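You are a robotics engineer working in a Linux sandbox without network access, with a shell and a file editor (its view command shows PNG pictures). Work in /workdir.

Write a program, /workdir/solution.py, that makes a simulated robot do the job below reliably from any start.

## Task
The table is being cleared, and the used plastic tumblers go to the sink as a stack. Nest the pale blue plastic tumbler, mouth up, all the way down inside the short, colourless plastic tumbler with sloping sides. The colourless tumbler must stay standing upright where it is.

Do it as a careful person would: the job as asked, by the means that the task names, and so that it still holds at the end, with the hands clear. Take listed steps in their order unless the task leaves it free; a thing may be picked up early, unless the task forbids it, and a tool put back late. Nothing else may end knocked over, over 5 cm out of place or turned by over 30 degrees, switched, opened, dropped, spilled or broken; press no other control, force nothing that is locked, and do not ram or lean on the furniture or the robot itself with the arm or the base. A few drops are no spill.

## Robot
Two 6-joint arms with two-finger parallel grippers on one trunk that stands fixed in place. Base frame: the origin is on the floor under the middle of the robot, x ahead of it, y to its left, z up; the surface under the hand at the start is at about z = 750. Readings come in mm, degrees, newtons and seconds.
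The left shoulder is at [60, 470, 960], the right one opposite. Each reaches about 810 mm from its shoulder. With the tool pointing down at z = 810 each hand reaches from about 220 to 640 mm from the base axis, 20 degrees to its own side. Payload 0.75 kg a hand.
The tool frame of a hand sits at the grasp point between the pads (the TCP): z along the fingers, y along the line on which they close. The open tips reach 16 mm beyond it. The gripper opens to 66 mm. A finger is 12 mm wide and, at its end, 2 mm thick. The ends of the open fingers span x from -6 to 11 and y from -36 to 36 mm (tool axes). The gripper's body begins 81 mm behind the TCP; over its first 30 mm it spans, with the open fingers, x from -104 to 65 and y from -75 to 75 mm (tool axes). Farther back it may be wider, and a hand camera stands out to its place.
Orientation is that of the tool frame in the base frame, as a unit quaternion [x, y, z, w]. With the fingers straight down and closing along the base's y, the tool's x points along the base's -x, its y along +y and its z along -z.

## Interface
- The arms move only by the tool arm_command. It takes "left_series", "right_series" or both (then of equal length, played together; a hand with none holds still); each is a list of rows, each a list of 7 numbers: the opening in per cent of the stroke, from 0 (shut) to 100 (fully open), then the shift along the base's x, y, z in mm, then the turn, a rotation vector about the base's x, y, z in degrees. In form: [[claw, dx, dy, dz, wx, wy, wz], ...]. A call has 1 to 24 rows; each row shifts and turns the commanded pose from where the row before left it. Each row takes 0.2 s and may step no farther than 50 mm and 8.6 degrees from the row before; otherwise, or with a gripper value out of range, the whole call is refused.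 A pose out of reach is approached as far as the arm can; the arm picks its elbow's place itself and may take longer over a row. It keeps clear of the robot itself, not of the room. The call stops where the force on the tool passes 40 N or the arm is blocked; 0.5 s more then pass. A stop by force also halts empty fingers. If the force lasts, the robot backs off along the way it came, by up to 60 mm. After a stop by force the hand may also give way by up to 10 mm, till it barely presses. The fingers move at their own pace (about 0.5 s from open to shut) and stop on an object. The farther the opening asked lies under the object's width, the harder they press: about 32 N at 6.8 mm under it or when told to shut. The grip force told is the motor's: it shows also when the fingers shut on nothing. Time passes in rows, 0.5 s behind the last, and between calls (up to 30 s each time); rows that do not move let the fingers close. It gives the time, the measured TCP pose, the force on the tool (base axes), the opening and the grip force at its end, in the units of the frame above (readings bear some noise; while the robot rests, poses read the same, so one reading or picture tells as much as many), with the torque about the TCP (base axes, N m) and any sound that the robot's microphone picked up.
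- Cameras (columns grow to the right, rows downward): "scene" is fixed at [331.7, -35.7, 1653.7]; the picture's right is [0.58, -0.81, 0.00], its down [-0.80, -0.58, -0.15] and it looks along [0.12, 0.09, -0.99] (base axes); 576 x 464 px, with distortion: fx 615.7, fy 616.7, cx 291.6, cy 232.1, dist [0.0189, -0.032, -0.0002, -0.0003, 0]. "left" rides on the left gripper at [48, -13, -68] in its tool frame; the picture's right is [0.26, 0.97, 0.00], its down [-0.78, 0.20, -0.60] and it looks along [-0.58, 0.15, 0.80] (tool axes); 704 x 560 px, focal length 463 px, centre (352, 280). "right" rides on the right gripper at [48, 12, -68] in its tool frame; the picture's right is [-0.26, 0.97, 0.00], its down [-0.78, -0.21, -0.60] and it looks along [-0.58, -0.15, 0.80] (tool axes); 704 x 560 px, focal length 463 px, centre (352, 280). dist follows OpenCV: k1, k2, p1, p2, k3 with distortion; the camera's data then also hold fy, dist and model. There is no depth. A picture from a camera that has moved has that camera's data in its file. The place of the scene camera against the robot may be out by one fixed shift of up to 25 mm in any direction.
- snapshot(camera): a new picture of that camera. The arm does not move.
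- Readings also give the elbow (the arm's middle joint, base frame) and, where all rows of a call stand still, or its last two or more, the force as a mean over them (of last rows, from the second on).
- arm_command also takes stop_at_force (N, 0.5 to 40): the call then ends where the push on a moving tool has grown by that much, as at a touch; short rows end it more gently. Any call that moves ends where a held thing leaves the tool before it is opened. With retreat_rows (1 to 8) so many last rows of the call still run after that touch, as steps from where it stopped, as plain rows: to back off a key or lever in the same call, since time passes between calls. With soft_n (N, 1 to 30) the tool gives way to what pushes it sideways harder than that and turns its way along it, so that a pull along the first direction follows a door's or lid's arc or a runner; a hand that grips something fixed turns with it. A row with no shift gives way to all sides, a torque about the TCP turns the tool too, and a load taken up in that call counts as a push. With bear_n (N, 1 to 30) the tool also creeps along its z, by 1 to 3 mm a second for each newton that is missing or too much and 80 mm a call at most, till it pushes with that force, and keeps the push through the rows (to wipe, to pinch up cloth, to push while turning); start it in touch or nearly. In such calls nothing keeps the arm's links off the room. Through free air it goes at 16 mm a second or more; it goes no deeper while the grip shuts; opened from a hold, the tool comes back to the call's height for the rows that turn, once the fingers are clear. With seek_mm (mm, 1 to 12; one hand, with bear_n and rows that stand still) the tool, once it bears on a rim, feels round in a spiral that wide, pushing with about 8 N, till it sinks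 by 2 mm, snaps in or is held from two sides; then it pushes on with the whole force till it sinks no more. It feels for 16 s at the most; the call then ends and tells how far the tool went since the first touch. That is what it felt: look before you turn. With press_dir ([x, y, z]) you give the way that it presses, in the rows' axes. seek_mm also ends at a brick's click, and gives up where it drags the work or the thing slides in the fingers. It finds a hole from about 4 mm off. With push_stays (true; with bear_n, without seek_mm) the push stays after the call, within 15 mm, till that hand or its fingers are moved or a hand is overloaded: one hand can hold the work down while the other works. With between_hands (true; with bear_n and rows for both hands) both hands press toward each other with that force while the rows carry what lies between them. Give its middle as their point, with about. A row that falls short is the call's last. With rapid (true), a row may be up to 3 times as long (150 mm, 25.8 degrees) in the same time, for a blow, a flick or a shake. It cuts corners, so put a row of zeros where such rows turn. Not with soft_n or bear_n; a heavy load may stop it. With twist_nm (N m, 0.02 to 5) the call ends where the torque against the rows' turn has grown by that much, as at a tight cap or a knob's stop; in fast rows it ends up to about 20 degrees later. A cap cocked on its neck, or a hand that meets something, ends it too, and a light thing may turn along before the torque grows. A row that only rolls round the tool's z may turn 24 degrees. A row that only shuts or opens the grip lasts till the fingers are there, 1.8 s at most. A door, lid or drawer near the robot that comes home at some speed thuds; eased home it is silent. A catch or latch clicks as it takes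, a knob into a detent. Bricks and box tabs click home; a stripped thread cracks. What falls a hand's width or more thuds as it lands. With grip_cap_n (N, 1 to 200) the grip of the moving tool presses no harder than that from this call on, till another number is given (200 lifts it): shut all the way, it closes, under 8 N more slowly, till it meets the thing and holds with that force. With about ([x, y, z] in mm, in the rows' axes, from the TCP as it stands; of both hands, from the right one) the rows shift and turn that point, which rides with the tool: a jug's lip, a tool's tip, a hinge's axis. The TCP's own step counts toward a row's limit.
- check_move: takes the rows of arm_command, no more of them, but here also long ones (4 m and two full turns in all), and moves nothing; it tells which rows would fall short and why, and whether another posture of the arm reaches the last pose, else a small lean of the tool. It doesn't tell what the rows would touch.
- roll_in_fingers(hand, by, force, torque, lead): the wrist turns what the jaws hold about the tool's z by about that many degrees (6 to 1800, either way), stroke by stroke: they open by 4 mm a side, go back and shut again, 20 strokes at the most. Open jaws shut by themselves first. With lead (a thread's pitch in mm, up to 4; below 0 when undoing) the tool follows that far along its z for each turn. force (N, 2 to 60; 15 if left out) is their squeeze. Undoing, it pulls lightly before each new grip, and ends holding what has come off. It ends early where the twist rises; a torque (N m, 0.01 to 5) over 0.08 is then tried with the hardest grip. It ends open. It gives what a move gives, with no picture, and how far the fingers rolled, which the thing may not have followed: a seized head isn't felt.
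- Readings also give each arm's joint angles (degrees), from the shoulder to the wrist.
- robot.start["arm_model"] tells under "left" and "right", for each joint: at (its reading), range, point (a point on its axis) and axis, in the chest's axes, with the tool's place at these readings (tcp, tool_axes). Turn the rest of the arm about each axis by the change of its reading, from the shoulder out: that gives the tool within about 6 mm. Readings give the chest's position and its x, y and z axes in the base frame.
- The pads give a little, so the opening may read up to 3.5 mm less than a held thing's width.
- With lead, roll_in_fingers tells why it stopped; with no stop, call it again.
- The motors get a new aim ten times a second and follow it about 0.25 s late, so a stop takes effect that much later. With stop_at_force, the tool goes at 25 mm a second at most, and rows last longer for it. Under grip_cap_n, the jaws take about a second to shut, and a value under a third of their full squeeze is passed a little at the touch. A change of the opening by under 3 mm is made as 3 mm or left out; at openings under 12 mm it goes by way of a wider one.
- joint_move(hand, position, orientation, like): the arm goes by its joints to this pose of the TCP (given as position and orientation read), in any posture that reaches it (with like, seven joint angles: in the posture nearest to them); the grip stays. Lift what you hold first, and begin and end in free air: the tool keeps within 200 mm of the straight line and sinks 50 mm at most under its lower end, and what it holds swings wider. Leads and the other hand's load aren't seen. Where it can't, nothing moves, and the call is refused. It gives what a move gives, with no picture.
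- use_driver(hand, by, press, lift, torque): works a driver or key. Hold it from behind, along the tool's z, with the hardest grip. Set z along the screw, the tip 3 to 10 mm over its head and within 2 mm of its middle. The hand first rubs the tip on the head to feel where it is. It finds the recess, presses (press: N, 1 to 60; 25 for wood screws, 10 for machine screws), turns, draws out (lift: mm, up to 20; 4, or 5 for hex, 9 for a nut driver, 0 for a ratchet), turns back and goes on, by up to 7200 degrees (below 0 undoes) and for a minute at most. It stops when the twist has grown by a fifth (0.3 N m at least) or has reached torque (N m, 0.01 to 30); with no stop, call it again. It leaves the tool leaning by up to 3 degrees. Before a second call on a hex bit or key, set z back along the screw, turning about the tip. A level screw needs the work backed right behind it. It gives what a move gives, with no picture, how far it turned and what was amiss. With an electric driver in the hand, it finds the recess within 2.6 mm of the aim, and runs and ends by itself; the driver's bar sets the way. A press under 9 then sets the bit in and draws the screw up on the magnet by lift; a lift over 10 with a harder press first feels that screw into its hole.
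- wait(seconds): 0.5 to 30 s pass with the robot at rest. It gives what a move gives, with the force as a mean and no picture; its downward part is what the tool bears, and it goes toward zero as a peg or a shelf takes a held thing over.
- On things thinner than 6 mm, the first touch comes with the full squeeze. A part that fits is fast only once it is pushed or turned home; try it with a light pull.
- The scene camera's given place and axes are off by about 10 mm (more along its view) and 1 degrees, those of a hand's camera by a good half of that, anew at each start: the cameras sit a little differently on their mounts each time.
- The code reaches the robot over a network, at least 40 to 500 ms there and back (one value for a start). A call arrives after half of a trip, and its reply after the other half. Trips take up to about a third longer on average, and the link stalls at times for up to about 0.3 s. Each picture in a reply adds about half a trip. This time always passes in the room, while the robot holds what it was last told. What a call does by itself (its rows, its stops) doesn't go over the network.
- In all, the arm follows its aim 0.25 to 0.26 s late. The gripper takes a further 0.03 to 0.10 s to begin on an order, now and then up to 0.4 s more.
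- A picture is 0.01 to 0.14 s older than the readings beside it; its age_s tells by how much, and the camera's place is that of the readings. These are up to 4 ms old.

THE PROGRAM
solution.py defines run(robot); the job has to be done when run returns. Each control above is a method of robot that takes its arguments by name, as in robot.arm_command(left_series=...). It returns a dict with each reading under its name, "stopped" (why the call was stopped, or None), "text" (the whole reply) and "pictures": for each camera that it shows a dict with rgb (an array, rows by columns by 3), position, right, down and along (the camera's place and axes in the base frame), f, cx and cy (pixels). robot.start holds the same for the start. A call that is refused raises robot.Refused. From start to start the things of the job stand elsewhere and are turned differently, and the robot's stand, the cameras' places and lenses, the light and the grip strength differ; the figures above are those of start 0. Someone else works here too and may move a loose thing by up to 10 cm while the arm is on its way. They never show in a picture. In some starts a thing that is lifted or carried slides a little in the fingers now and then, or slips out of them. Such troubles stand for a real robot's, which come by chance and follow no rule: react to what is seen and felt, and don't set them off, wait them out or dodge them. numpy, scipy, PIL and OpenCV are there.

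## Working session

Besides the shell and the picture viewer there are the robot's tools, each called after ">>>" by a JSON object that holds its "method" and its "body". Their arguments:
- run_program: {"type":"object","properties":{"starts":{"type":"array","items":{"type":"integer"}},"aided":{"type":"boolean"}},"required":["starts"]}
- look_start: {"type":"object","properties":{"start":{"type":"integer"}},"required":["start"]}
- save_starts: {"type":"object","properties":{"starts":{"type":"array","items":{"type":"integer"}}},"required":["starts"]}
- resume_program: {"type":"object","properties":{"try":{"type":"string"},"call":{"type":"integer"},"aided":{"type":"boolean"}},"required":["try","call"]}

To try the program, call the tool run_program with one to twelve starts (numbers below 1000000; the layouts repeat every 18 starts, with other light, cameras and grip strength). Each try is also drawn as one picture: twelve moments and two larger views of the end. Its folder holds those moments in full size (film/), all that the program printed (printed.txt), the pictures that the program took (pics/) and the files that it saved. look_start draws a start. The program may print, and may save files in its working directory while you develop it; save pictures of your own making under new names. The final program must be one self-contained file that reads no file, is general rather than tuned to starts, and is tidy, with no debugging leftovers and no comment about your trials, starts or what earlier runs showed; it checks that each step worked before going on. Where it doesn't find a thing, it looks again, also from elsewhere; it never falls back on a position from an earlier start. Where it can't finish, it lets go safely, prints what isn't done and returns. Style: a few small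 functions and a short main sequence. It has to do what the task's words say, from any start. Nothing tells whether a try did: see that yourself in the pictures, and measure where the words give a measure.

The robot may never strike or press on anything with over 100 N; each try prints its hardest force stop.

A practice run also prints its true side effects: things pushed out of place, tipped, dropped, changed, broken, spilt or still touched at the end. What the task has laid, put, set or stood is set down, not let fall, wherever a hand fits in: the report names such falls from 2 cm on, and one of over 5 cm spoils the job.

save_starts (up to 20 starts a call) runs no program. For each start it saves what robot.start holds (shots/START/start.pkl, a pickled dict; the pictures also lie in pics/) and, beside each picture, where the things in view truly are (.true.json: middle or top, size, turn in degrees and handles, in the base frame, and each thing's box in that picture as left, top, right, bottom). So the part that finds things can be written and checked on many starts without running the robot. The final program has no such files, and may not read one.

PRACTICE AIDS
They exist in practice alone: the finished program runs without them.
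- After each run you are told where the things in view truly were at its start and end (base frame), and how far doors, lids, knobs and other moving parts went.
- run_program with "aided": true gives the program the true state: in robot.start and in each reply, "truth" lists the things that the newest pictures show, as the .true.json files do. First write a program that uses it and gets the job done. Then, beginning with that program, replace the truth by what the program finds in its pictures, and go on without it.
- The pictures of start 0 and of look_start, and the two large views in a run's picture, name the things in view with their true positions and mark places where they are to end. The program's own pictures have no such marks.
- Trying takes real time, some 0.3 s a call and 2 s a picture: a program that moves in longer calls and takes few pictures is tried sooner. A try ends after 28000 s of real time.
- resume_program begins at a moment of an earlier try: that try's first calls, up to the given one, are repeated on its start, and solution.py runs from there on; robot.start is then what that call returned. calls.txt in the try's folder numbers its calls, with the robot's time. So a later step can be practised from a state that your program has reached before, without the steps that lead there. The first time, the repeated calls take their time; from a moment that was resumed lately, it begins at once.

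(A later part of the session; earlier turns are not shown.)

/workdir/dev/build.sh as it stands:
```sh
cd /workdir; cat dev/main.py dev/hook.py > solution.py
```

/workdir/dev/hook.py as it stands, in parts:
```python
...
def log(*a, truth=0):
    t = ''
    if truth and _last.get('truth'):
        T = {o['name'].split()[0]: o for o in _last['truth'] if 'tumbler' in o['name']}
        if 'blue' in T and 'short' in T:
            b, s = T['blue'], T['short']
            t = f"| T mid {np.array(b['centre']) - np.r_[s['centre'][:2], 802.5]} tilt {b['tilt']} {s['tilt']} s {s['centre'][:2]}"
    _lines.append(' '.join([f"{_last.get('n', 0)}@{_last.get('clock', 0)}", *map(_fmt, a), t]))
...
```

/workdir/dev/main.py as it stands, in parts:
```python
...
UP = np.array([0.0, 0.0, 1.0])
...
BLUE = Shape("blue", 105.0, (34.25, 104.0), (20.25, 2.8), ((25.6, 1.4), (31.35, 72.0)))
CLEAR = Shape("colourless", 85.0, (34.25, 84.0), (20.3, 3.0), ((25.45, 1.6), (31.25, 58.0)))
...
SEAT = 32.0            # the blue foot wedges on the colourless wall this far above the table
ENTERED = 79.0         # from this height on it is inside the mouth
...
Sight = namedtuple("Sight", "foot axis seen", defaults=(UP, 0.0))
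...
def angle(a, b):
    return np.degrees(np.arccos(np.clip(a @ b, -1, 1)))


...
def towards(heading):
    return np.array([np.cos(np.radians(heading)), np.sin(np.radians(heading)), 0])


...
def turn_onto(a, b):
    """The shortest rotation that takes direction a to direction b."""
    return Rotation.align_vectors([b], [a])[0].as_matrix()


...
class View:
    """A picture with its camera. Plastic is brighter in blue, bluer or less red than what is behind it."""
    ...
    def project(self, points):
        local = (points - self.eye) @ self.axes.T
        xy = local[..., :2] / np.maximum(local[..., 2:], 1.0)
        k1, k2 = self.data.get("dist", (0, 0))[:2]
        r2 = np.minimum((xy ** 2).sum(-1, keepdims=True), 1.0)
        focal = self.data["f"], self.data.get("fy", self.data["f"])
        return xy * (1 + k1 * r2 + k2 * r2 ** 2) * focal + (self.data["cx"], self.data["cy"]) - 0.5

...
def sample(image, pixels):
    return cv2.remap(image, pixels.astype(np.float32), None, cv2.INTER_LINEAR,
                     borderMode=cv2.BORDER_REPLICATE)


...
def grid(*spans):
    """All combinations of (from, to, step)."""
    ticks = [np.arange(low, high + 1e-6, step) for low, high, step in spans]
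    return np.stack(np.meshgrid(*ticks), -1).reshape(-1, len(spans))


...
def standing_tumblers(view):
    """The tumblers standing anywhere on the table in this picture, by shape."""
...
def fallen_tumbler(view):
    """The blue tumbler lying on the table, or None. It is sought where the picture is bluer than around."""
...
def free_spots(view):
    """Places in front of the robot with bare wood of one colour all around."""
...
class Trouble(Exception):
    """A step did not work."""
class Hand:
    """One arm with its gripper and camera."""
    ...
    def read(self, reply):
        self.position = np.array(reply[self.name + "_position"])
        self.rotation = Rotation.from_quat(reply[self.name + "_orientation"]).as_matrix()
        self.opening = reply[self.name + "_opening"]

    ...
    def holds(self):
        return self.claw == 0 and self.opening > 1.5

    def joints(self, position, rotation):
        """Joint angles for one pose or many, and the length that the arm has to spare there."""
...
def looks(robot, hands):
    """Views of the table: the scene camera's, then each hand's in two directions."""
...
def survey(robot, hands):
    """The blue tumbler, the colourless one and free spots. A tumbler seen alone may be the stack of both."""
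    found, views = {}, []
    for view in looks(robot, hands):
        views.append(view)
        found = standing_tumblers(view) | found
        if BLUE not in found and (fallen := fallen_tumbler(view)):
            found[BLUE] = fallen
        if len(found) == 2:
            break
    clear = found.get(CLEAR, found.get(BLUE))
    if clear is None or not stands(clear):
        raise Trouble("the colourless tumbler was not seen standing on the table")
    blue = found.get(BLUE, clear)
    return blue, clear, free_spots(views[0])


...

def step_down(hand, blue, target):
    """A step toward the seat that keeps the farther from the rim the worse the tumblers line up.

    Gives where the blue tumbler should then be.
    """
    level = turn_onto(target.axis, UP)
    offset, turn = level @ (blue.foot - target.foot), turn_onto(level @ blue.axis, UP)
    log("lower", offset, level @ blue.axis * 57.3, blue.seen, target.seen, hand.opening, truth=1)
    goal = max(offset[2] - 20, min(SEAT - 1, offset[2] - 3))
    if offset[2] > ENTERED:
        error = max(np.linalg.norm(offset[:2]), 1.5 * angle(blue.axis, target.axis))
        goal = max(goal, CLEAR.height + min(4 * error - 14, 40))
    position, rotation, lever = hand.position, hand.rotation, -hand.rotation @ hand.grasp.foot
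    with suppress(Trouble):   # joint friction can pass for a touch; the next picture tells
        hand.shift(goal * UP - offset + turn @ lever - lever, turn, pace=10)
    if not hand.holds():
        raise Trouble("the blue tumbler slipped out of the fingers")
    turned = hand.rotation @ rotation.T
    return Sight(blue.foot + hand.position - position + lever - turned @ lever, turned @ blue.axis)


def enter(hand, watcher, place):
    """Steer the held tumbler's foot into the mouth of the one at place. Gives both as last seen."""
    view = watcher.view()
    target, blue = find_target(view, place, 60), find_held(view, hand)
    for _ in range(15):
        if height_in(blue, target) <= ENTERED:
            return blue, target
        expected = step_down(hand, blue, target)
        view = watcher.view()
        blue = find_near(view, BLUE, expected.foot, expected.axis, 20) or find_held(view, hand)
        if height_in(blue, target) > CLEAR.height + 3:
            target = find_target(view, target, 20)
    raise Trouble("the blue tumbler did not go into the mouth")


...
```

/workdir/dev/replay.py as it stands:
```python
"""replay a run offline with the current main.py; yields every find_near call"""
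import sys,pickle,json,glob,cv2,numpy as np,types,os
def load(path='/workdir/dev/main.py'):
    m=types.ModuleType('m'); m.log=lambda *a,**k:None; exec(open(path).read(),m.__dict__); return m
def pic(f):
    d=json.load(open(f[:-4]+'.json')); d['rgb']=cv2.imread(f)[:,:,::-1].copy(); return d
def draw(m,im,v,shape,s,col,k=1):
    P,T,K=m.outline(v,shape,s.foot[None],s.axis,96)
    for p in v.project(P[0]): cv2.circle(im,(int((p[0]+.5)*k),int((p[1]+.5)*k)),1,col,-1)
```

```bash
cd /workdir && python3 - <<'E'
import glob,re,numpy as np
rows=[]
for d in sorted(glob.glob('runs/0*_start*')):
    if int(d[5:8])<9: continue
    try: L=open(d+'/log.txt').read().split('\n')
    except: continue
    g=None
    for l in L:
        if ' grasp ' in l: g=l.split(' grasp ')[1][:12]; first=True; shut=None
        if ' shut ' in l: shut=l.split()[2]
        if ' lower ' in l and g and first:
            first=False
            a=re.findall(r'\[([^\]]*)\]',l); ax=np.array(a[1].split(),float)
            rows.append((round(float(np.degrees(np.arccos(min(1,ax[2]/57.3))))),d[5:],g,shut,l.split('|')[0].split()[-1]))
for r in sorted(rows)[::-1]: print(*r,end=' ; ')
E
python3 - <<'E'
import sys; sys.path.insert(0,'/workdir/dev')
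from replay import *
m=load()
d=sorted(glob.glob('/workdir/runs/0*_start5116'))[-1]
f=[f for f in sorted(glob.glob(d+'/pics/*_scene.png'))][1]; print(f)
v=m.View(pic(f))
spots = m.grid((260, 580, 40), (-200, 200, 40), (750, 750, 1))
patches = v.project(spots[:, None] + m.grid((-60, 60, 20), (-60, 60, 20), (0, 0, 1)))
colours = np.log(m.sample(cv2.blur(v.rgb, (5, 5)), patches) + 10)
usual = np.median(colours, axis=1, keepdims=True)
np.set_printoptions(precision=2,suppress=True,linewidth=200)
print(np.abs(colours - usual).max((1, 2)).reshape(11,9)); print(np.diff(usual).max((1,2)).reshape(11,9))
cv2.imwrite('/workdir/v/a.jpg',v.data['rgb'][:,:,::-1])
E
```

```text
19 018_start21 left 40 -1 [ 8.2 4.7 ; 19 018_start12 left 30 -1 [ 6.9 3.1 ; 17 018_start20 left 40 -1 [ 8.8 6.1 ; 17 010_start110 left 40 -1 [ 5.5 3.4 ; 16 014_start3114 right 30 -1  7.0 4.0 ; 16 014_start2 left 40 -1 [ 8.4 5.7 ; 16 014_start15 left 40 -1 [ 7.7 4.5 ; 15 016_start2 left 40 -1 [ 9.4 5.9 ; 14 016_start2 left 40 -1 [ 9.9 7.6 ; 14 015_start6 left 20 -1 [ 5.5 3.5 ; 14 011_start100 right 20 -1  5.0 3.7 ; 13 018_start32 left 30 -1 [ 5.8 3.5 ; 13 015_start16 left 30 -1 [ 7.0 3.7 ; 13 009_start17 right 40 -1  6.3 4.1 ; 12 016_start9 left 30 -1 [ 5.9 3.4 ; 12 010_start105 left 40 -1 [ 5.7 4.0 ; 11 018_start6 left 20 -1 [ 5.5 3.8 ; 11 016_start8 right 30 -1  6.6 3.2 ; 11 009_start9 right 30 -1  4.0 3.1 ; 11 009_start20 left 40 -1 [ 5.0 4.3 ; 10 018_start9 left 30 -1 [ 6.5 5.3 ; 10 018_start12 left 40 -1 [ 9.2 7.6 ; 10 017_start0 right 20 -1  3.0 3.0 ; 10 015_start3 left 20 -1 [ 3.5 3.5 ; 10 009_start15 left 40 -1 [ 5.8 4.6 ; 9 010_start103 left 20 -1 [ 4.4 3.7 ; 9 010_start102 right 30 -1  4.1 3.7 ; 8 017_start7 right 30 -1  5.9 4.2 ; 8 014_start4 left 40 -1 [ 8.1 5.9 ; 8 014_start17 right 40 -1  9.7 7.8 ;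 8 014_start100 right 20 -1  5.9 5.6 ; 8 011_start5116 left 40 -1 [ 4.2 3.6 ; 8 011_start500121 left 20 -1 [ 4.6 3.8 ; 8 009_start16 left 20 -1 [ 4.1 3.0 ; 7 018_start26 right 20 -1  5.2 4.0 ; 7 011_start60117 left 40 -1 [ 5.5 5.3 ; 7 009_start18 right 20 -1  4.4 3.4 ; 6 018_start5 right 20 -1  4.2 3.9 ; 6 016_start14 right 30 -1  7.2 6.8 ; 6 014_start8 left 40 -1 [ 8.4 7.0 ; 6 014_start0 right 20 -1  4.5 3.5 ; 6 011_start2113 right 30 -1  4.1 4.0 ; 6 010_start107 right 30 -1  3.9 3.9 ; 6 009_start14 left 30 -1 [ 3.8 3.8 ; 5 018_start4 right 30 -1  5.9 5.5 ; 5 018_start33 right 20 -1  6.1 6.1 ; 5 017_start5 right 20 -1  4.2 3.9 ; 5 017_start17 right 30 -1  6.9 6.3 ; 5 011_start900120 right 20 -1  3.6 3.4 ; 5 011_start80119 left 20 -1 [ 4.6 4.0 ; 5 011_start4115 right 20 -1  4.9 4.3 ; 5 011_start1112 left 30 -1 [ 3.8 3.7 ; 5 010_start104 left 30 -1 [ 3.8 3.8 ; 5 010_start101 right 20 -1  4.8 4.4 ; 5 010_start100 right 20 -1  5.0 4.7 ; 5 009_start10 right 20 -1  4.9 4.7 ; 5 009_start0 right 20 -1  3.5 3.5 ; 3 018_start34 left 20 -1 [ 5.9 5.9 ; 3 017_start13 left 20 -1 [ 5.1 4.8 ; 3 017_start11 right 20 -1  4.5 4.2 ; 3 016_start7 right 20 -1  6.1 5.9 ; 3 016_start13 left 20 -1 [ 5.8 5.5 ; 3 014_start106 left 20 -1 [ 5.8 5.8 ; 3 011_start70118 left 40 -1 [ 5.0 4.6 ; 3 010_start111 left 20 -1 [ 4.0 3.7 ; 3 010_start109 left 20 -1 [ 4.5 4.5 ; 3 009_start21 left 20 -1 [ 3.5 3.5 ; 3 009_start13 left 20 -1 [ 4.4 4.1 ; 0 017_start1 left 20 -1 [ 5.8 5.4 ; 0 016_start1 left 20 -1 [ 5.1 5.1 ; 0 015_start1 left 20 -1 [ 5.8 5.8 ; 0 011_start300122 left 40 -1 [ 5.0 4.8 ; 0 010_start108 right 30 -1  4.7 4.5 ; 0 010_start106 left 20 -1 [ 4.6 4.6 ; 0 009_start19 left 20 -1 [ 4.6 4.4 ; /workdir/runs/011_start5116/pics/001_scene.png
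[[0.97 0.77 0.83 0.84 0.84 1.4  1.37 2.1  2.52]
 [1.08 0.81 0.85 0.87 0.6  1.44 1.42 1.42 1.47]
 [1.28 0.97 0.98 0.94 0.8  1.28 1.38 1.37 1.4 ]
 [1.23 0.9  1.03 0.65 0.79 1.29 1.29 2.2  2.27]
 [1.36 0.6  1.05 1.05 1.02 1.29 1.97 1.52 1.32]
 [1.35 0.55 0.97 0.99 1.   1.01 1.27 0.83 0.21]
 [1.4  0.58 0.58 0.59 1.28 1.24 0.99 0.8  0.81]
 [0.99 0.64 0.64 0.6  1.27 1.09 1.01 1.06 0.94]
 [0.96 0.66 0.65 1.1  1.25 1.1  1.49 1.06 1.  ]
 [0.99 0.92 0.85 1.07 1.24 1.1  1.49 1.53 1.59]
 [0.88 0.95 0.84 1.05 1.05 1.16 1.17 2.08 1.75]]
[[-0.11 -0.12 -0.07 -0.08 -0.08 -0.08 -0.09 -0.22 -0.26]
 [-0.21 -0.17 -0.07 -0.08 -0.08 -0.08 -0.07 -0.07 -0.07]
 [-0.34 -0.34 -0.32 -0.08 -0.08 -0.08 -0.08 -0.07 -0.07]
 [-0.4  -0.37 -0.36 -0.12 -0.09 -0.08 -0.08 -0.29 -0.3 ]
 [-0.37 -0.4  -0.38 -0.38 -0.06 -0.33 -0.29 -0.3  -0.3 ]
 [-0.37 -0.39 -0.39 -0.39 -0.38 -0.38 -0.3  -0.3  -0.3 ]
 [-0.38 -0.41 -0.39 -0.38 -0.39 -0.37 -0.21 -0.25 -0.28]
 [-0.41 -0.41 -0.4  -0.39 -0.37 -0.37 -0.21 -0.26 -0.24]
 [-0.41 -0.4  -0.39 -0.38 -0.35 -0.33 -0.21 -0.26 -0.26]
 [-0.39 -0.41 -0.39 -0.36 -0.19 -0.17 -0.17 -0.23 -0.27]
 [-0.4  -0.4  -0.37 -0.39 -0.1  -0.09 -0.09 -0.24 -0.27]]
```

View /workdir/v/a.jpg

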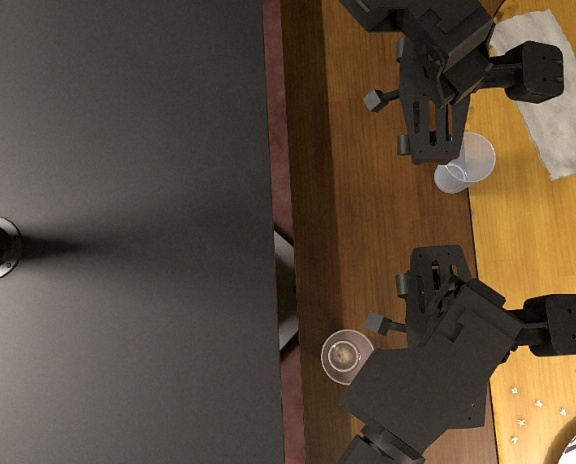

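```bash
cd /workdir && python3 - <<'E'
import sys; sys.path.insert(0,'/workdir/dev')
from replay import *
from scipy.spatial.transform import Rotation
m=load()
class R: pass
r=R(); r.start=pickle.load(open(f'/workdir/shots/0/start.pkl','rb')); h=m.Hand(r,'left')
c=pickle.load(open('runs/018_start12/calls.pkl','rb'))
for i in range(38,71):
    n,k,o=c[i]
    if n=='arm_command':
        h.read(o); print(i+1, round(float(h.joints(h.position,h.rotation)[1]),1), 'out of reach' in o['text'], end=' | ')
print()
# free spots in hand views
fs=sorted(glob.glob('runs/018_start32/pics/*.png'))
ims=[]
for d in ('018_start32','018_start4','018_start5','018_start6','018_start9','018_start20','018_start21','018_start26','018_start33','018_start34','017_start7','017_start0','017_start1','017_start11','017_start13','017_start17'):
  for f in sorted(glob.glob(f'runs/{d}/pics/*.png')):
    p=pic(f)
    if 'scene' in f or f.split('/')[-1].startswith('000') or abs(p['position'][2]-1170)>15 or abs(abs(p['position'][1])-280)>15: continue
    v=m.View(p); S=m.free_spots(v)
    im=(255*(v.data['rgb'][:,:,::-1]/255.)**.7).astype(np.uint8).copy()
    for q in v.project(S): cv2.circle(im,tuple(int(x) for x in q),6,(0,255,0),-1)
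    ims.append(cv2.resize(im,(320,255),interpolation=cv2.INTER_AREA))
print(len(ims)); ims=ims[:16]; ims+= [ims[0]*0]*(-len(ims)%4)
cv2.imwrite('/workdir/v/a.jpg',np.vstack([np.hstack(ims[i:i+4]) for i in range(0,len(ims),4)]),[1,90])
E
```

```text
39 28.0 False | 42 0.2 True | 44 0.6 True | 46 0.5 True | 48 -0.0 True | 50 0.5 True | 52 0.6 True | 54 0.7 True | 56 0.7 True | 58 0.7 True | 60 0.8 True | 62 0.4 True | 64 0.7 True | 66 0.6 True | 68 0.1 True | 70 0.3 True | 
6
```

View /workdir/v/a.jpg

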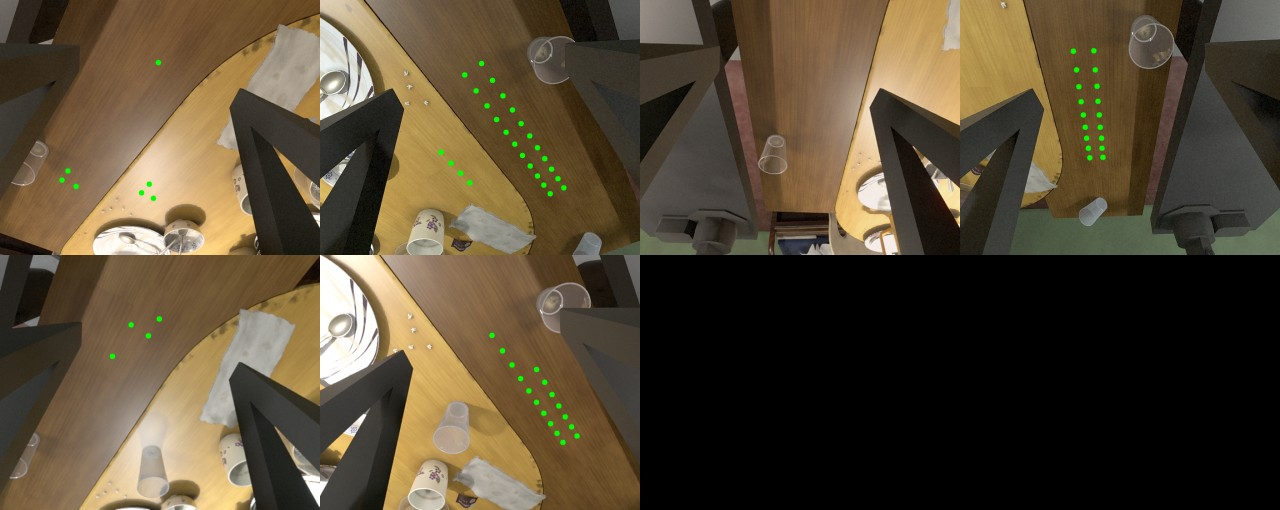

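```bash
cd /workdir && cp dev/main.py dev/main_v3.py && python3 - <<'E'
s=open('dev/main.py').read()
a=s.index('def step_down('); b=s.index('def enter(')
s=s[:a]+'''def righting(hand, way, axis):
    """The shift and turn that move the held tumbler's foot by way and right it as far as the arm reaches."""
    tilt, lever = Rotation.from_matrix(turn_onto(axis, UP)).as_rotvec(), -hand.rotation @ hand.grasp.foot
    for share in np.linspace(1, 0, 11):
        turn = Rotation.from_rotvec(share * tilt).as_matrix()
        shift = way + turn @ lever - lever
        if hand.joints(hand.position + shift, turn @ hand.rotation)[1] > 4:
            break
    if angle(turn @ axis, UP) > 12:
        raise Trouble("the blue tumbler hangs too far askew")
    return shift, turn


def step_down(hand, blue, target):
    """A step toward the seat that keeps the farther from the rim the worse the tumblers line up.

    Gives where the blue tumbler should then be.
    """
    level = turn_onto(target.axis, UP)
    offset, axis = level @ (blue.foot - target.foot), level @ blue.axis
    log("lower", offset, level @ blue.axis * 57.3, blue.seen, target.seen, hand.opening, truth=1)
    goal = max(offset[2] - 20, min(SEAT - 1, offset[2] - 3))
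    shift, turn = righting(hand, goal * UP - offset, axis)
    if offset[2] > ENTERED:
        error = max(np.linalg.norm(offset[:2]), 1.5 * angle(axis, turn @ axis))
        shift[2] += max(CLEAR.height + min(4 * error - 14, 40) - goal, 0)
    position, rotation = hand.position, hand.rotation
    with suppress(Trouble):   # joint friction can pass for a touch; the next picture tells
        hand.shift(shift, turn, pace=10)
    if not hand.holds():
        raise Trouble("the blue tumbler slipped out of the fingers")
    foot = blue.foot + hand.position - position + (hand.rotation - rotation) @ hand.grasp.foot
    return Sight(foot, hand.rotation @ rotation.T @ blue.axis)


'''+s[b:]
old=s[s.index('    found, views = {}, []'):s.index('    clear = found.get(CLEAR')]
s=s.replace(old,'''    found, spots = {}, np.empty((0, 3))
    for view in looks(robot, hands):
        found, spots = standing_tumblers(view) | found, np.unique(np.r_[spots, free_spots(view)], axis=0)
        if BLUE not in found and (fallen := fallen_tumbler(view)):
            found[BLUE] = fallen
        if len(found) == 2 and len(spots) > 5:
            break
''')
s=s.replace('''    blue = found.get(BLUE, clear)
    return blue, clear, free_spots(views[0])''','''    return found.get(BLUE, clear), clear, spots''')
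open('dev/main.py','w').write(s)
E
cat > dev/short.py <<'E'


_righting = righting
def righting(hand, way, axis):
    """dev: pretend the arm is 35 mm shorter while righting"""
    j = Hand.joints
    if '_base' not in hand.__dict__: hand._base = hand.joints(hand.position, hand.rotation)[1] - 4
    Hand.joints = lambda s, p, r: (j(s, p, r)[0], j(s, p, r)[1] - max(hand._base + _extra, 0))
    try: return _righting(hand, way, axis)
    finally: Hand.joints = j
_extra = -5
E
sh dev/build.sh; cat dev/sum.py | head -30
```

```text
import sys,glob,re,pickle,numpy as np
for d in sorted(glob.glob(f'/workdir/runs/{sys.argv[1]}_*'),key=lambda d:int(d.split('start')[1])):
    L=open(d+'/log.txt').read().split('\n'); o=[]
    first=True
    for l in L:
        w=l.split()
        if len(w)<2: continue
        if w[1]=='grasp': o.append(f'{w[2][0]}{w[3]}'); first=True
        elif w[1] in('shut','lifted','carried'): o.append(w[2])
        elif w[1]=='lower' and first:
            n=[float(x) for x in re.findall(r'-?\d+\.?\d*',l.split('lower')[1])]; first=False
            o.append(f'miss{np.hypot(*n[:2]):.0f} h{n[2]:.0f} tilt{np.hypot(*n[3:5]):.0f} seen{n[6]}')
        elif w[1]=='end': o.append('END '+' '.join(w[2:8]))
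        elif w[1] in('TROUBLE','STOPPED','REFUSED','SOUND') or 'Error' in l: o.append('<<'+l[:150]+'>>')
    print(d.split('start')[1],' '.join(o))
```

```bash
cd /workdir && python3 - <<'E'
s=open('dev/main.py').read()
s=s.replace('''            break
    if angle(turn @ axis, UP) > 12:
        raise Trouble("the blue tumbler hangs too far askew")
    return shift, turn''','''            break
    return shift, turn''')
s=s.replace('''    shift, turn = righting(hand, goal * UP - offset, axis)
    if offset[2] > ENTERED:
        error = max(np.linalg.norm(offset[:2]), 1.5 * angle(axis, turn @ axis))
        shift[2] += max(CLEAR.height + min(4 * error - 14, 40) - goal, 0)
''','''    if offset[2] > ENTERED:
        righted = righting(hand, offset[2] * UP - offset, axis)[1] @ axis
        error = max(np.linalg.norm(offset[:2]), 1.5 * angle(axis, righted), angle(righted, UP) - 9)
        goal = max(goal, CLEAR.height + min(4 * error - 14, 40))
''')
s=s.replace("        hand.shift(shift, turn, pace=10)","        hand.shift(*righting(hand, goal * UP - offset, axis), pace=10)")
open('dev/main.py','w').write(s)
E
cat > dev/short.py <<'E'


_righting = righting
def righting(hand, way, axis):
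    """dev: leave about 10 degrees of tilt"""
    bias = Rotation.from_rotvec(-10 * hand.rotation[:, 1], degrees=True)
    return _righting(hand, way, bias.apply(axis))
E
cat dev/main.py dev/short.py dev/hook.py > solution.py
```

```text
(no output)
```

>>> {"method": "run_program", "body": {"starts": [1,3,6,7,11,13], "aided": true}}

```text
start 1: the program ran to its end; ended at 81 s after 54 calls; force stops 0; side effects: none; picture: runs/019_start1/film.png
truly, at the start (base frame, mm): blue plastic tumbler middle [417.0, 146.0, 803.0], turned -169.0 degrees; short plastic tumbler middle [355.0, -50.0, 793.0], turned -179.0 degrees
truly, at the end (base frame, mm): blue plastic tumbler middle [358.0, -57.0, 835.0], turned 174.0 degrees; short plastic tumbler middle [360.0, -58.0, 793.0], turned 175.0 degrees; rice crumb middle [550.0, -248.0, 753.0], turned 50.0 degrees; rice crumb middle [562.0, -226.0, 753.0], turned -90.0 degrees; rice crumb middle [557.0, -182.0, 753.0], turned 120.0 degrees
Done: the blue tumbler sits all the way down in the colourless one.

start 3: the program ran to its end; ended at 58 s after 51 calls; force stops 0; side effects: none; picture: runs/019_start3/film.png
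truly, at the start (base frame, mm): blue plastic tumbler middle [411.0, 166.0, 803.0], turned -56.0 degrees; short plastic tumbler middle [320.0, -45.0, 793.0], turned -178.0 degrees; rice crumb middle [507.0, -232.0, 753.0], turned 120.0 degrees; rice crumb middle [540.0, -252.0, 753.0], turned -20.0 degrees; rice crumb middle [572.0, -264.0, 753.0], turned -170.0 degrees; dish rag middle [619.0, 214.0, 753.0], its own corners [[520.0, 320.0, 754.0], [602.0, 72.0, 754.0], [712.0, 109.0, 755.0], [634.0, 354.0, 753.0]], 99% lying open
truly, at the end (base frame, mm): blue plastic tumbler middle [322.0, -52.0, 835.0], turned -79.0 degrees; short plastic tumbler middle [323.0, -53.0, 793.0], turned 178.0 degrees; rice crumb middle [500.0, -298.0, 753.0], turned 50.0 degrees; rice crumb middle [512.0, -276.0, 753.0], turned -90.0 degrees; rice crumb middle [507.0, -232.0, 753.0], turned 120.0 degrees; rice crumb middle [540.0, -252.0, 753.0], turned -20.0 degrees; rice crumb middle [572.0, -264.0, 753.0], turned -170.0 degrees
Done: the blue tumbler sits all the way down in the colourless one.

start 6: the program ran to its end; ended at 52 s after 53 calls; force stops 0; side effects: none; picture: runs/019_start6/film.png
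truly, at the start (base frame, mm): blue plastic tumbler middle [246.0, 44.0, 803.0], turned 94.0 degrees; short plastic tumbler middle [434.0, 26.0, 793.0], turned 171.0 degrees; rice crumb middle [507.0, -182.0, 753.0], turned 120.0 degrees; rice crumb middle [512.0, -226.0, 753.0], turned -90.0 degrees; rice crumb middle [500.0, -248.0, 753.0], turned 50.0 degrees; rice crumb middle [540.0, -202.0, 753.0], turned -20.0 degrees; rice crumb middle [572.0, -214.0, 753.0], turned -170.0 degrees
truly, at the end (base frame, mm): blue plastic tumbler middle [437.0, 23.0, 835.0], turned 112.0 degrees; short plastic tumbler middle [438.0, 22.0, 793.0], turned 172.0 degrees; rice crumb middle [500.0, -248.0, 753.0], turned 50.0 degrees; rice crumb middle [512.0, -226.0, 753.0], turned -90.0 degrees; rice crumb middle [540.0, -202.0, 753.0], turned -20.0 degrees; rice crumb middle [572.0, -214.0, 753.0], turned -170.0 degrees
Done: the blue tumbler sits all the way down in the colourless one.

start 7: the program ran to its end; ended at 68 s after 44 calls; force stops 0; side effects: none; picture: runs/019_start7/film.png
truly, at the start (base frame, mm): blue plastic tumbler middle [382.0, 50.0, 803.0], turned -135.0 degrees; short plastic tumbler middle [321.0, -245.0, 793.0], turned 49.0 degrees; rice crumb middle [550.0, -298.0, 753.0], turned 50.0 degrees; rice crumb middle [562.0, -276.0, 753.0], turned -90.0 degrees; rice crumb middle [557.0, -232.0, 753.0], turned 120.0 degrees; rice crumb middle [590.0, -252.0, 753.0], turned -20.0 degrees; rice crumb middle [622.0, -264.0, 753.0], turned -170.0 degrees; dish rag middle [669.0, 214.0, 753.0], its own corners [[570.0, 320.0, 754.0], [652.0, 72.0, 754.0], [762.0, 109.0, 755.0], [684.0, 354.0, 753.0]], 99% lying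 open
truly, at the end (base frame, mm): blue plastic tumbler middle [327.0, -242.0, 835.0], turned -165.0 degrees; short plastic tumbler middle [329.0, -242.0, 793.0], turned 45.0 degrees; rice crumb middle [550.0, -298.0, 753.0], turned 50.0 degrees; rice crumb middle [562.0, -276.0, 753.0], turned -90.0 degrees; rice crumb middle [557.0, -232.0, 753.0], turned 120.0 degrees; rice crumb middle [590.0, -252.0, 753.0], turned -20.0 degrees
Done: the blue tumbler sits all the way down in the colourless one.

start 11: the program ran to its end; ended at 66 s after 47 calls; force stops 0; side effects: none; picture: runs/019_start11/film.png
truly, at the start (base frame, mm): blue plastic tumbler middle [340.0, 79.0, 803.0], turned -17.0 degrees; short plastic tumbler middle [308.0, -131.0, 793.0], turned 130.0 degrees; rice crumb middle [557.0, -182.0, 753.0], turned 120.0 degrees; rice crumb middle [550.0, -248.0, 753.0], turned 50.0 degrees; rice crumb middle [562.0, -226.0, 753.0], turned -90.0 degrees; rice crumb middle [590.0, -202.0, 753.0], turned -20.0 degrees; rice crumb middle [622.0, -214.0, 753.0], turned -170.0 degrees; dirty spoon middle [730.0, -311.0, 766.0], turned 0.0 degrees
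truly, at the end (base frame, mm): blue plastic tumbler middle [313.0, -125.0, 835.0], turned -25.0 degrees; short plastic tumbler middle [314.0, -124.0, 793.0], turned 132.0 degrees; rice crumb middle [550.0, -248.0, 753.0], turned 50.0 degrees; rice crumb middle [562.0, -226.0, 753.0], turned -90.0 degrees; rice crumb middle [557.0, -182.0, 753.0], turned 120.0 degrees
Done: the blue tumbler sits all the way down in the colourless one.

start 13: the program ran to its end; ended at 51 s after 44 calls; force stops 0; side effects: none; picture: runs/019_start13/film.png
truly, at the start (base frame, mm): blue plastic tumbler middle [474.0, 275.0, 803.0], turned -90.0 degrees; short plastic tumbler middle [344.0, -8.0, 793.0], turned -7.0 degrees; rice crumb middle [557.0, -132.0, 753.0], turned 120.0 degrees; rice crumb middle [562.0, -176.0, 753.0], turned -90.0 degrees; rice crumb middle [550.0, -198.0, 753.0], turned 50.0 degrees; rice crumb middle [590.0, -152.0, 753.0], turned -20.0 degrees; rice crumb middle [622.0, -164.0, 753.0], turned -170.0 degrees
truly, at the end (base frame, mm): blue plastic tumbler middle [345.0, -13.0, 834.0], turned -128.0 degrees; short plastic tumbler middle [346.0, -14.0, 793.0], turned -8.0 degrees
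Done: the blue tumbler sits all the way down in the colourless one.
```

```bash
cd /workdir && for k in 1 3 7 11; do grep -E 'lower|sunk|end' runs/019_start$k/log.txt | cut -c1-140 | sed 's/@None//'; echo; done
```

```text
25 lower [-1.0 0.4 125.9] [0.9 1.3 57.3] 0.90 0.97 5.8 | T mid [ -1.    0.  127.5] tilt 1 0 s [355.0, -50.0]
27 lower [-0.3 2.1 104.3] [-7.8 3.1 56.7] 0.87 0.97 5.8 | T mid [ -8.    4.  104.5] tilt 9 0 s [355.0, -50.0]
29 lower [-1.3 -1.3 86.6] [-8.7 5.6 56.4] 0.90 0.97 5.8 | T mid [-10.    3.   86.5] tilt 10 0 s [355.0, -50.0]
31 lower [-0.2 -2.4 86.1] [-9.1 5.9 56.3] 0.90 0.97 5.8 | T mid [-9.   2.  86.5] tilt 11 0 s [355.0, -50.0]
33 lower [0.8 0.3 85.1] [-8.7 5.7 56.4] 0.90 0.97 5.8 | T mid [-8.   5.  85.5] tilt 10 0 s [355.0, -50.0]
35 lower [2.4 -0.0 84.2] [-8.9 5.7 56.3] 0.86 0.97 5.8 | T mid [-6.   4.  84.5] tilt 11 0 s [355.0, -50.0]
37 lower [1.4 1.7 77.3] [-8.5 4.9 56.5] 0.89 0.97 5.8 | T mid [-7.   5.  77.5] tilt 10 0 s [355.0, -50.0]
39 lower [0.1 -0.6 62.0] [-8.6 5.3 56.4] 0.82 0.97 5.8 | T mid [-8.   3.  62.5] tilt 10 0 s [355.0, -50.0]
41 lower [-1.9 -2.0 44.4] [-8.6 5.5 56.4] 0.88 0.97 5.8 | T mid [-6.   4.  45.5] tilt 10 4 s [351.0, -52.0]
43 lower [-2.0 -3.3 33.9] [-8.0 5.9 56.4] 0.81 0.97 5.8 | T mid [-6.   4.  34.5] tilt 10 8 s [352.0, -53.0]
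45 lower [0.4 -3.1 33.7] [-8.2 6.5 56.3] 0.82 0.97 5.4 | T mid [-6.   5.  34.5] tilt 11 9 s [354.0, -53.0]
47 sunk [85.0 85.0 77.3 62.0 44.4 33.9 33.7 33.9] | T mid [-7.   6.  34.5] tilt 11 9 s [355.0, -53.0]
50 end [0.0 1.0 31.0] 1.9 0.90 0.90 | T mid [-2.   1.  32.5] tilt 2 0 s [360.0, -58.0]

20 lower [3.8 -2.1 140.3] [-2.3 4.8 57.1] 0.94 0.99 5.2 | T mid [  2.    1.  141.5] tilt 5 0 s [320.0, -45.0]
22 lower [-2.1 1.4 102.5] [-7.1 3.7 56.7] 0.94 0.95 5.2 | T mid [ -9.    4.  103.5] tilt 8 0 s [320.0, -45.0]
24 lower [-1.6 -0.8 86.4] [-8.1 5.7 56.4] 0.93 0.95 5.2 | T mid [-9.   4.  87.5] tilt 10 0 s [320.0, -45.0]
26 lower [0.2 -1.0 83.8] [-8.4 6.2 56.3] 0.92 0.95 5.2 | T mid [-7.   4.  84.5] tilt 10 0 s [320.0, -45.0]
28 lower [0.5 -0.6 80.0] [-8.6 6.5 56.3] 0.93 0.95 5.2 | T mid [-7.   5.  80.5] tilt 11 0 s [320.0, -45.0]
30 lower [-0.3 1.0 79.1] [-8.1 6.4 56.4] 0.92 0.95 5.2 | T mid [-7.   6.  79.5] tilt 10 0 s [320.0, -45.0]
32 lower [0.9 0.1 79.8] [-8.0 6.3 56.4] 0.92 0.95 5.2 | T mid [-6.   5.  80.5] tilt 10 0 s [320.0, -45.0]
34 lower [1.4 1.1 74.0] [-8.1 5.7 56.4] 0.94 0.95 5.2 | T mid [-6.   5.  74.5] tilt 10 0 s [320.0, -45.0]
36 lower [2.3 -2.8 59.3] [-8.4 5.9 56.4] 0.86 0.95 5.2 | T mid [-5.   1.  59.5] tilt 10 0 s [320.0, -45.0]
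38 lower [-1.4 -2.2 44.1] [-7.9 6.2 56.4] 0.89 0.95 5.2 | T mid [-6.   4.  44.5] tilt 10 5 s [318.0, -47.0]
40 lower [-2.1 -1.8 34.1] [-7.3 6.5 56.5] 0.82 0.95 5.2 | T mid [-6.   5.  34.5] tilt 10 9 s [317.0, -47.0]
42 lower [-1.1 -1.9 33.8] [-6.4 7.0 56.5] 0.84 0.95 5.2 | T mid [-5.   5.  34.5] tilt 10 8 s [318.0, -47.0]
44 sunk [85.0 85.0 74.0 59.3 44.1 34.1 33.8 33.6] | T mid [-5.   5.  34.5] tilt 10 8 s [318.0, -48.0]
47 end [-0.0 1.1 31.2] 0.89 0.87 0.83 | T mid [-1.   1.  32.5] tilt 1 0 s [323.0, -53.0]

19 lower [13.2 -7.0 128.1] [-3.3 -2.2 57.2] 0.94 0.99 4.9 | T mid [  9.   -9.  129.5] tilt 4 0 s [321.0, -245.0]
21 lower [1.8 -0.2 120.7] [-10.0 0.1 56.4] 0.93 0.96 4.9 | T mid [ -8.    1.  120.5] tilt 10 0 s [321.0, -245.0]
23 lower [0.2 -0.9 107.4] [-10.6 -0.9 56.3] 0.93 0.95 4.9 | T mid [-10.    0.  107.5] tilt 11 0 s [321.0, -245.0]
25 lower [-0.5 1.8 87.9] [-10.1 -0.2 56.4] 0.95 0.95 4.9 | T mid [-10.    3.   88.5] tilt 10 0 s [321.0, -245.0]
27 lower [-0.7 1.6 78.0] [-10.0 -0.1 56.4] 0.88 0.95 4.9 | T mid [-10.    2.   78.5] tilt 10 0 s [321.0, -245.0]
29 lower [1.0 0.3 59.1] [-10.1 -0.1 56.4] 0.80 0.95 4.9 | T mid [-8.   1.  59.5] tilt 10 1 s [320.0, -245.0]
31 lower [0.7 0.1 40.4] [-10.0 -0.0 56.4] 0.81 0.95 4.9 | T mid [-7.   1.  40.5] tilt 10 5 s [319.0, -245.0]
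33 lower [0.5 1.1 34.0] [-9.8 0.1 56.5] 0.80 0.95 4.9 | T mid [-8.   1.  34.5] tilt 10 8 s [320.0, -244.0]
35 lower [2.0 2.2 34.2] [-10.2 -0.5 56.4] 0.78 0.95 4.9 | T mid [-8.   0.  33.5] tilt 10 8 s [321.0, -243.0]
37 sunk [85.0 85.0 78.0 59.1 40.4 34.0 34.2 34.1] | T mid [-8.  -1.  33.5] tilt 11 9 s [322.0, -242.0]
40 end [0.3 -0.6 31.5] 2.0 0.75 0.84 | T mid [-2.   0.  32.5] tilt 2 0 s [329.0, -242.0]

22 lower [3.3 -3.4 133.2] [-2.2 -0.1 57.3] 0.91 0.98 5.6 | T mid [  1.   -4.  133.5] tilt 2 0 s [308.0, -131.0]
24 lower [-0.0 -1.6 106.4] [-8.6 -2.7 56.6] 0.91 0.92 5.6 | T mid [ -8.   -4.  106.5] tilt 9 0 s [308.0, -131.0]
26 lower [1.9 2.1 97.6] [-10.0 -4.9 56.2] 0.92 0.88 5.6 | T mid [-8.  -2.  97.5] tilt 11 0 s [308.0, -131.0]
28 lower [-0.4 0.1 82.6] [-9.5 -3.8 56.4] 0.88 0.88 5.6 | T mid [-10.   -3.   82.5] tilt 10 0 s [308.0, -131.0]
30 lower [-1.8 0.6 75.0] [-9.0 -4.0 56.4] 0.89 0.88 5.6 | T mid [-10.   -2.   74.5] tilt 10 0 s [308.0, -131.0]
32 lower [-1.0 0.2 55.6] [-9.3 -3.7 56.4] 0.88 0.88 5.6 | T mid [-8.  -2.  55.5] tilt 10 2 s [306.0, -131.0]
34 lower [0.6 2.0 38.8] [-9.4 -4.1 56.4] 0.81 0.88 5.6 | T mid [-7.  -2.  39.5] tilt 10 7 s [307.0, -129.0]
36 lower [0.7 1.4 33.6] [-8.7 -4.3 56.5] 0.79 0.88 5.6 | T mid [-6.  -3.  34.5] tilt 10 8 s [307.0, -129.0]
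38 lower [1.4 1.9 33.4] [-8.4 -4.8 56.5] 0.76 0.88 5.6 | T mid [-6.  -4.  34.5] tilt 10 8 s [308.0, -128.0]
40 sunk [85.0 85.0 75.0 55.6 38.8 33.6 33.4 33.7] | T mid [-7.  -4.  34.5] tilt 10 9 s [308.0, -127.0]
43 end [0.5 -0.9 31.1] 1.2 0.79 0.85 | T mid [-1.  -1.  32.5] tilt 1 0 s [314.0, -124.0]
```

```bash
cd /workdir && cat > dev/moved.py <<'E'


_survey = survey
_state = {}
def survey(robot, hands):
    """dev: the first survey is out of date"""
    blue, clear, spots = _survey(robot, hands)
    if _state: return blue, clear, spots
    _state['done'] = 1
    rng = np.random.default_rng(int(abs(blue.foot[0] * 1000)))
    off = towards(rng.uniform(0, 360)) * rng.uniform(45, 100)
    which = rng.integers(2)
    log("TROUBLE fake", 'blue' if which else 'clear', off)
    return (Sight(blue.foot + off), clear, spots) if which else (blue, Sight(clear.foot + off), spots)
E
cat dev/main.py dev/moved.py dev/hook.py > solution.py
```

```text
(no output)
```

>>> {"method": "run_program", "body": {"starts": [36,37,39,40,41,42,43,44,45,47], "aided": true}}

```text
start 36: the program ran to its end; ended at 85 s after 64 calls; force stops 0; side effects: none; picture: runs/020_start36/film.png
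truly, at the start (base frame, mm): blue plastic tumbler middle [510.0, 181.0, 803.0], turned -12.0 degrees; short plastic tumbler middle [543.0, -73.0, 793.0], turned 19.0 degrees; rice crumb middle [607.0, -232.0, 753.0], turned 120.0 degrees; rice crumb middle [612.0, -276.0, 753.0], turned -90.0 degrees; rice crumb middle [600.0, -298.0, 753.0], turned 50.0 degrees; rice crumb middle [640.0, -252.0, 753.0], turned -20.0 degrees
truly, at the end (base frame, mm): blue plastic tumbler middle [542.0, -72.0, 835.0], turned -50.0 degrees; short plastic tumbler middle [542.0, -71.0, 793.0], turned 18.0 degrees; rice crumb middle [600.0, -298.0, 753.0], turned 50.0 degrees
Done: the blue tumbler sits all the way down in the colourless one.

start 37: the program ran to its end; ended at 49 s after 41 calls; force stops 0; side effects: none; picture: runs/020_start37/film.png
truly, at the start (base frame, mm): blue plastic tumbler middle [417.0, 146.0, 803.0], turned -169.0 degrees; short plastic tumbler middle [355.0, -50.0, 793.0], turned -179.0 degrees; rice crumb middle [557.0, -182.0, 753.0], turned 120.0 degrees; rice crumb middle [562.0, -226.0, 753.0], turned -90.0 degrees; rice crumb middle [550.0, -248.0, 753.0], turned 50.0 degrees; rice crumb middle [590.0, -202.0, 753.0], turned -20.0 degrees; rice crumb middle [622.0, -214.0, 753.0], turned -170.0 degrees
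truly, at the end (base frame, mm): blue plastic tumbler middle [356.0, -52.0, 835.0], turned 168.0 degrees; short plastic tumbler middle [355.0, -52.0, 793.0], turned -179.0 degrees; rice crumb middle [550.0, -248.0, 753.0], turned 50.0 degrees; rice crumb middle [562.0, -226.0, 753.0], turned -90.0 degrees; rice crumb middle [557.0, -182.0, 753.0], turned 120.0 degrees
Done: the blue tumbler sits all the way down in the colourless one.

start 39: the program ran to its end; ended at 60 s after 43 calls; force stops 0; side effects: none; picture: runs/020_start39/film.png
truly, at the start (base frame, mm): blue plastic tumbler middle [411.0, 166.0, 803.0], turned -56.0 degrees; short plastic tumbler middle [320.0, -45.0, 793.0], turned -178.0 degrees; rice crumb middle [507.0, -232.0, 753.0], turned 120.0 degrees; dish rag middle [619.0, 214.0, 753.0], its own corners [[520.0, 320.0, 754.0], [602.0, 72.0, 754.0], [712.0, 109.0, 755.0], [634.0, 354.0, 753.0]], 99% lying open
truly, at the end (base frame, mm): blue plastic tumbler middle [319.0, -48.0, 835.0], turned -92.0 degrees; short plastic tumbler middle [319.0, -49.0, 793.0], turned -178.0 degrees; rice crumb middle [500.0, -298.0, 753.0], turned 50.0 degrees; rice crumb middle [512.0, -276.0, 753.0], turned -90.0 degrees; rice crumb middle [507.0, -232.0, 753.0], turned 120.0 degrees; rice crumb middle [540.0, -252.0, 753.0], turned -20.0 degrees; rice crumb middle [572.0, -264.0, 753.0], turned -170.0 degrees
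Done: the blue tumbler sits all the way down in the colourless one.

start 40: the program ran to its end; ended at 169 s after 127 calls; force stops 0; side effects: none; picture: runs/020_start40/film.png
truly, at the start (base frame, mm): blue plastic tumbler middle [450.0, 86.0, 803.0], turned -68.0 degrees; short plastic tumbler middle [268.0, -171.0, 793.0], turned -80.0 degrees; rice crumb middle [507.0, -232.0, 753.0], turned 120.0 degrees; rice crumb middle [512.0, -276.0, 753.0], turned -90.0 degrees; rice crumb middle [500.0, -298.0, 753.0], turned 50.0 degrees; rice crumb middle [540.0, -252.0, 753.0], turned -20.0 degrees
truly, at the end (base frame, mm): blue plastic tumbler middle [268.0, -170.0, 835.0], turned -77.0 degrees; short plastic tumbler middle [268.0, -170.0, 793.0], turned -81.0 degrees; rice crumb middle [512.0, -276.0, 753.0], turned -90.0 degrees; rice crumb middle [507.0, -232.0, 753.0], turned 120.0 degrees; rice crumb middle [540.0, -252.0, 753.0], turned -20.0 degrees; rice crumb middle [572.0, -264.0, 753.0], turned -170.0 degrees
Trouble: the blue tumbler did not go into the mouth.
Done: the blue tumbler sits all the way down in the colourless one.

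start 41: the program ran to its end; ended at 55 s after 42 calls; force stops 0; side effects: none; picture: runs/020_start41/film.png
truly, at the start (base frame, mm): blue plastic tumbler middle [427.0, 51.0, 803.0], turned -108.0 degrees; short plastic tumbler middle [384.0, -155.0, 793.0], turned -66.0 degrees; rice crumb middle [557.0, -182.0, 753.0], turned 120.0 degrees; rice crumb middle [550.0, -248.0, 753.0], turned 50.0 degrees; rice crumb middle [562.0, -226.0, 753.0], turned -90.0 degrees; rice crumb middle [590.0, -202.0, 753.0], turned -20.0 degrees; rice crumb middle [622.0, -214.0, 753.0], turned -170.0 degrees
truly, at the end (base frame, mm): blue plastic tumbler middle [383.0, -155.0, 836.0], turned -139.0 degrees; short plastic tumbler middle [383.0, -154.0, 793.0], turned -66.0 degrees; rice crumb middle [550.0, -248.0, 753.0], turned 50.0 degrees; rice crumb middle [562.0, -226.0, 753.0], turned -90.0 degrees; rice crumb middle [557.0, -182.0, 753.0], turned 120.0 degrees
Done: the blue tumbler sits all the way down in the colourless one.

start 42: the program ran to its end; ended at 62 s after 46 calls; force stops 0; side effects: none; picture: runs/020_start42/film.png
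truly, at the start (base frame, mm): blue plastic tumbler middle [246.0, 44.0, 803.0], turned 94.0 degrees; short plastic tumbler middle [434.0, 26.0, 793.0], turned 171.0 degrees; rice crumb middle [507.0, -182.0, 753.0], turned 120.0 degrees; rice crumb middle [512.0, -226.0, 753.0], turned -90.0 degrees; rice crumb middle [500.0, -248.0, 753.0], turned 50.0 degrees; rice crumb middle [540.0, -202.0, 753.0], turned -20.0 degrees; rice crumb middle [572.0, -214.0, 753.0], turned -170.0 degrees
truly, at the end (base frame, mm): blue plastic tumbler middle [436.0, 23.0, 835.0], turned 111.0 degrees; short plastic tumbler middle [436.0, 22.0, 793.0], turned 171.0 degrees; rice crumb middle [500.0, -248.0, 753.0], turned 50.0 degrees; rice crumb middle [512.0, -226.0, 753.0], turned -90.0 degrees; rice crumb middle [572.0, -214.0, 753.0], turned -170.0 degrees
Trouble: the blue tumbler is not where it was seen.
Done: the blue tumbler sits all the way down in the colourless one.

start 43: the program ran to its end; ended at 106 s after 68 calls; force stops 0; side effects: none; picture: runs/020_start43/film.png
truly, at the start (base frame, mm): blue plastic tumbler middle [382.0, 50.0, 803.0], turned -135.0 degrees; short plastic tumbler middle [321.0, -245.0, 793.0], turned 49.0 degrees; rice crumb middle [550.0, -298.0, 753.0], turned 50.0 degrees; rice crumb middle [562.0, -276.0, 753.0], turned -90.0 degrees; rice crumb middle [557.0, -232.0, 753.0], turned 120.0 degrees; rice crumb middle [590.0, -252.0, 753.0], turned -20.0 degrees; rice crumb middle [622.0, -264.0, 753.0], turned -170.0 degrees
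truly, at the end (base frame, mm): blue plastic tumbler middle [320.0, -244.0, 835.0], turned -156.0 degrees; short plastic tumbler middle [320.0, -244.0, 793.0], turned 49.0 degrees; rice crumb middle [550.0, -298.0, 753.0], turned 50.0 degrees; rice crumb middle [562.0, -276.0, 753.0], turned -90.0 degrees; rice crumb middle [557.0, -232.0, 753.0], turned 120.0 degrees; rice crumb middle [590.0, -252.0, 753.0], turned -20.0 degrees
Done: the blue tumbler sits all the way down in the colourless one.

start 44: the program ran to its end; ended at 90 s after 65 calls; force stops 0; side effects: none; picture: runs/020_start44/film.png
truly, at the start (base frame, mm): blue plastic tumbler middle [383.0, 222.0, 803.0], turned 51.0 degrees; short plastic tumbler middle [354.0, -140.0, 793.0], turned -178.0 degrees
truly, at the end (base frame, mm): blue plastic tumbler middle [354.0, -139.0, 835.0], turned 34.0 degrees; short plastic tumbler middle [355.0, -139.0, 793.0], turned -178.0 degrees; rice crumb middle [600.0, -248.0, 753.0], turned 50.0 degrees
Trouble: the blue tumbler is not where it was seen.
Done: the blue tumbler sits all the way down in the colourless one.

start 45: the program ran to its end; ended at 93 s after 65 calls; force stops 0; side effects: none; picture: runs/020_start45/film.png
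truly, at the start (base frame, mm): blue plastic tumbler middle [278.0, 130.0, 803.0], turned -117.0 degrees; short plastic tumbler middle [280.0, -112.0, 793.0], turned 73.0 degrees; rice crumb middle [507.0, -182.0, 753.0], turned 120.0 degrees; dish rag middle [619.0, 264.0, 753.0], its own corners [[520.0, 370.0, 754.0], [602.0, 122.0, 754.0], [712.0, 159.0, 755.0], [634.0, 404.0, 753.0]], 99% lying open; rice crumb middle [512.0, -226.0, 753.0], turned -90.0 degrees; rice crumb middle [500.0, -248.0, 753.0], turned 50.0 degrees; rice crumb middle [540.0, -202.0, 753.0], turned -20.0 degrees
truly, at the end (base frame, mm): blue plastic tumbler middle [280.0, -113.0, 835.0], turned -127.0 degrees; short plastic tumbler middle [280.0, -113.0, 793.0], turned 73.0 degrees; rice crumb middle [512.0, -226.0, 753.0], turned -90.0 degrees; rice crumb middle [507.0, -182.0, 753.0], turned 120.0 degrees; rice crumb middle [540.0, -202.0, 753.0], turned -20.0 degrees; rice crumb middle [572.0, -214.0, 753.0], turned -170.0 degrees
Trouble: the colourless tumbler is not where it was seen.
Done: the blue tumbler sits all the way down in the colourless one.

start 47: the program ran to its end; ended at 51 s after 40 calls; force stops 0; side effects: none; picture: runs/020_start47/film.png
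truly, at the start (base frame, mm): blue plastic tumbler middle [340.0, 79.0, 803.0], turned -17.0 degrees; short plastic tumbler middle [308.0, -131.0, 793.0], turned 130.0 degrees; rice crumb middle [557.0, -182.0, 753.0], turned 120.0 degrees
truly, at the end (base frame, mm): blue plastic tumbler middle [308.0, -128.0, 835.0], turned -47.0 degrees; short plastic tumbler middle [308.0, -128.0, 793.0], turned 130.0 degrees; rice crumb middle [550.0, -248.0, 753.0], turned 50.0 degrees; rice crumb middle [562.0, -226.0, 753.0], turned -90.0 degrees
Done: the blue tumbler sits all the way down in the colourless one.
```

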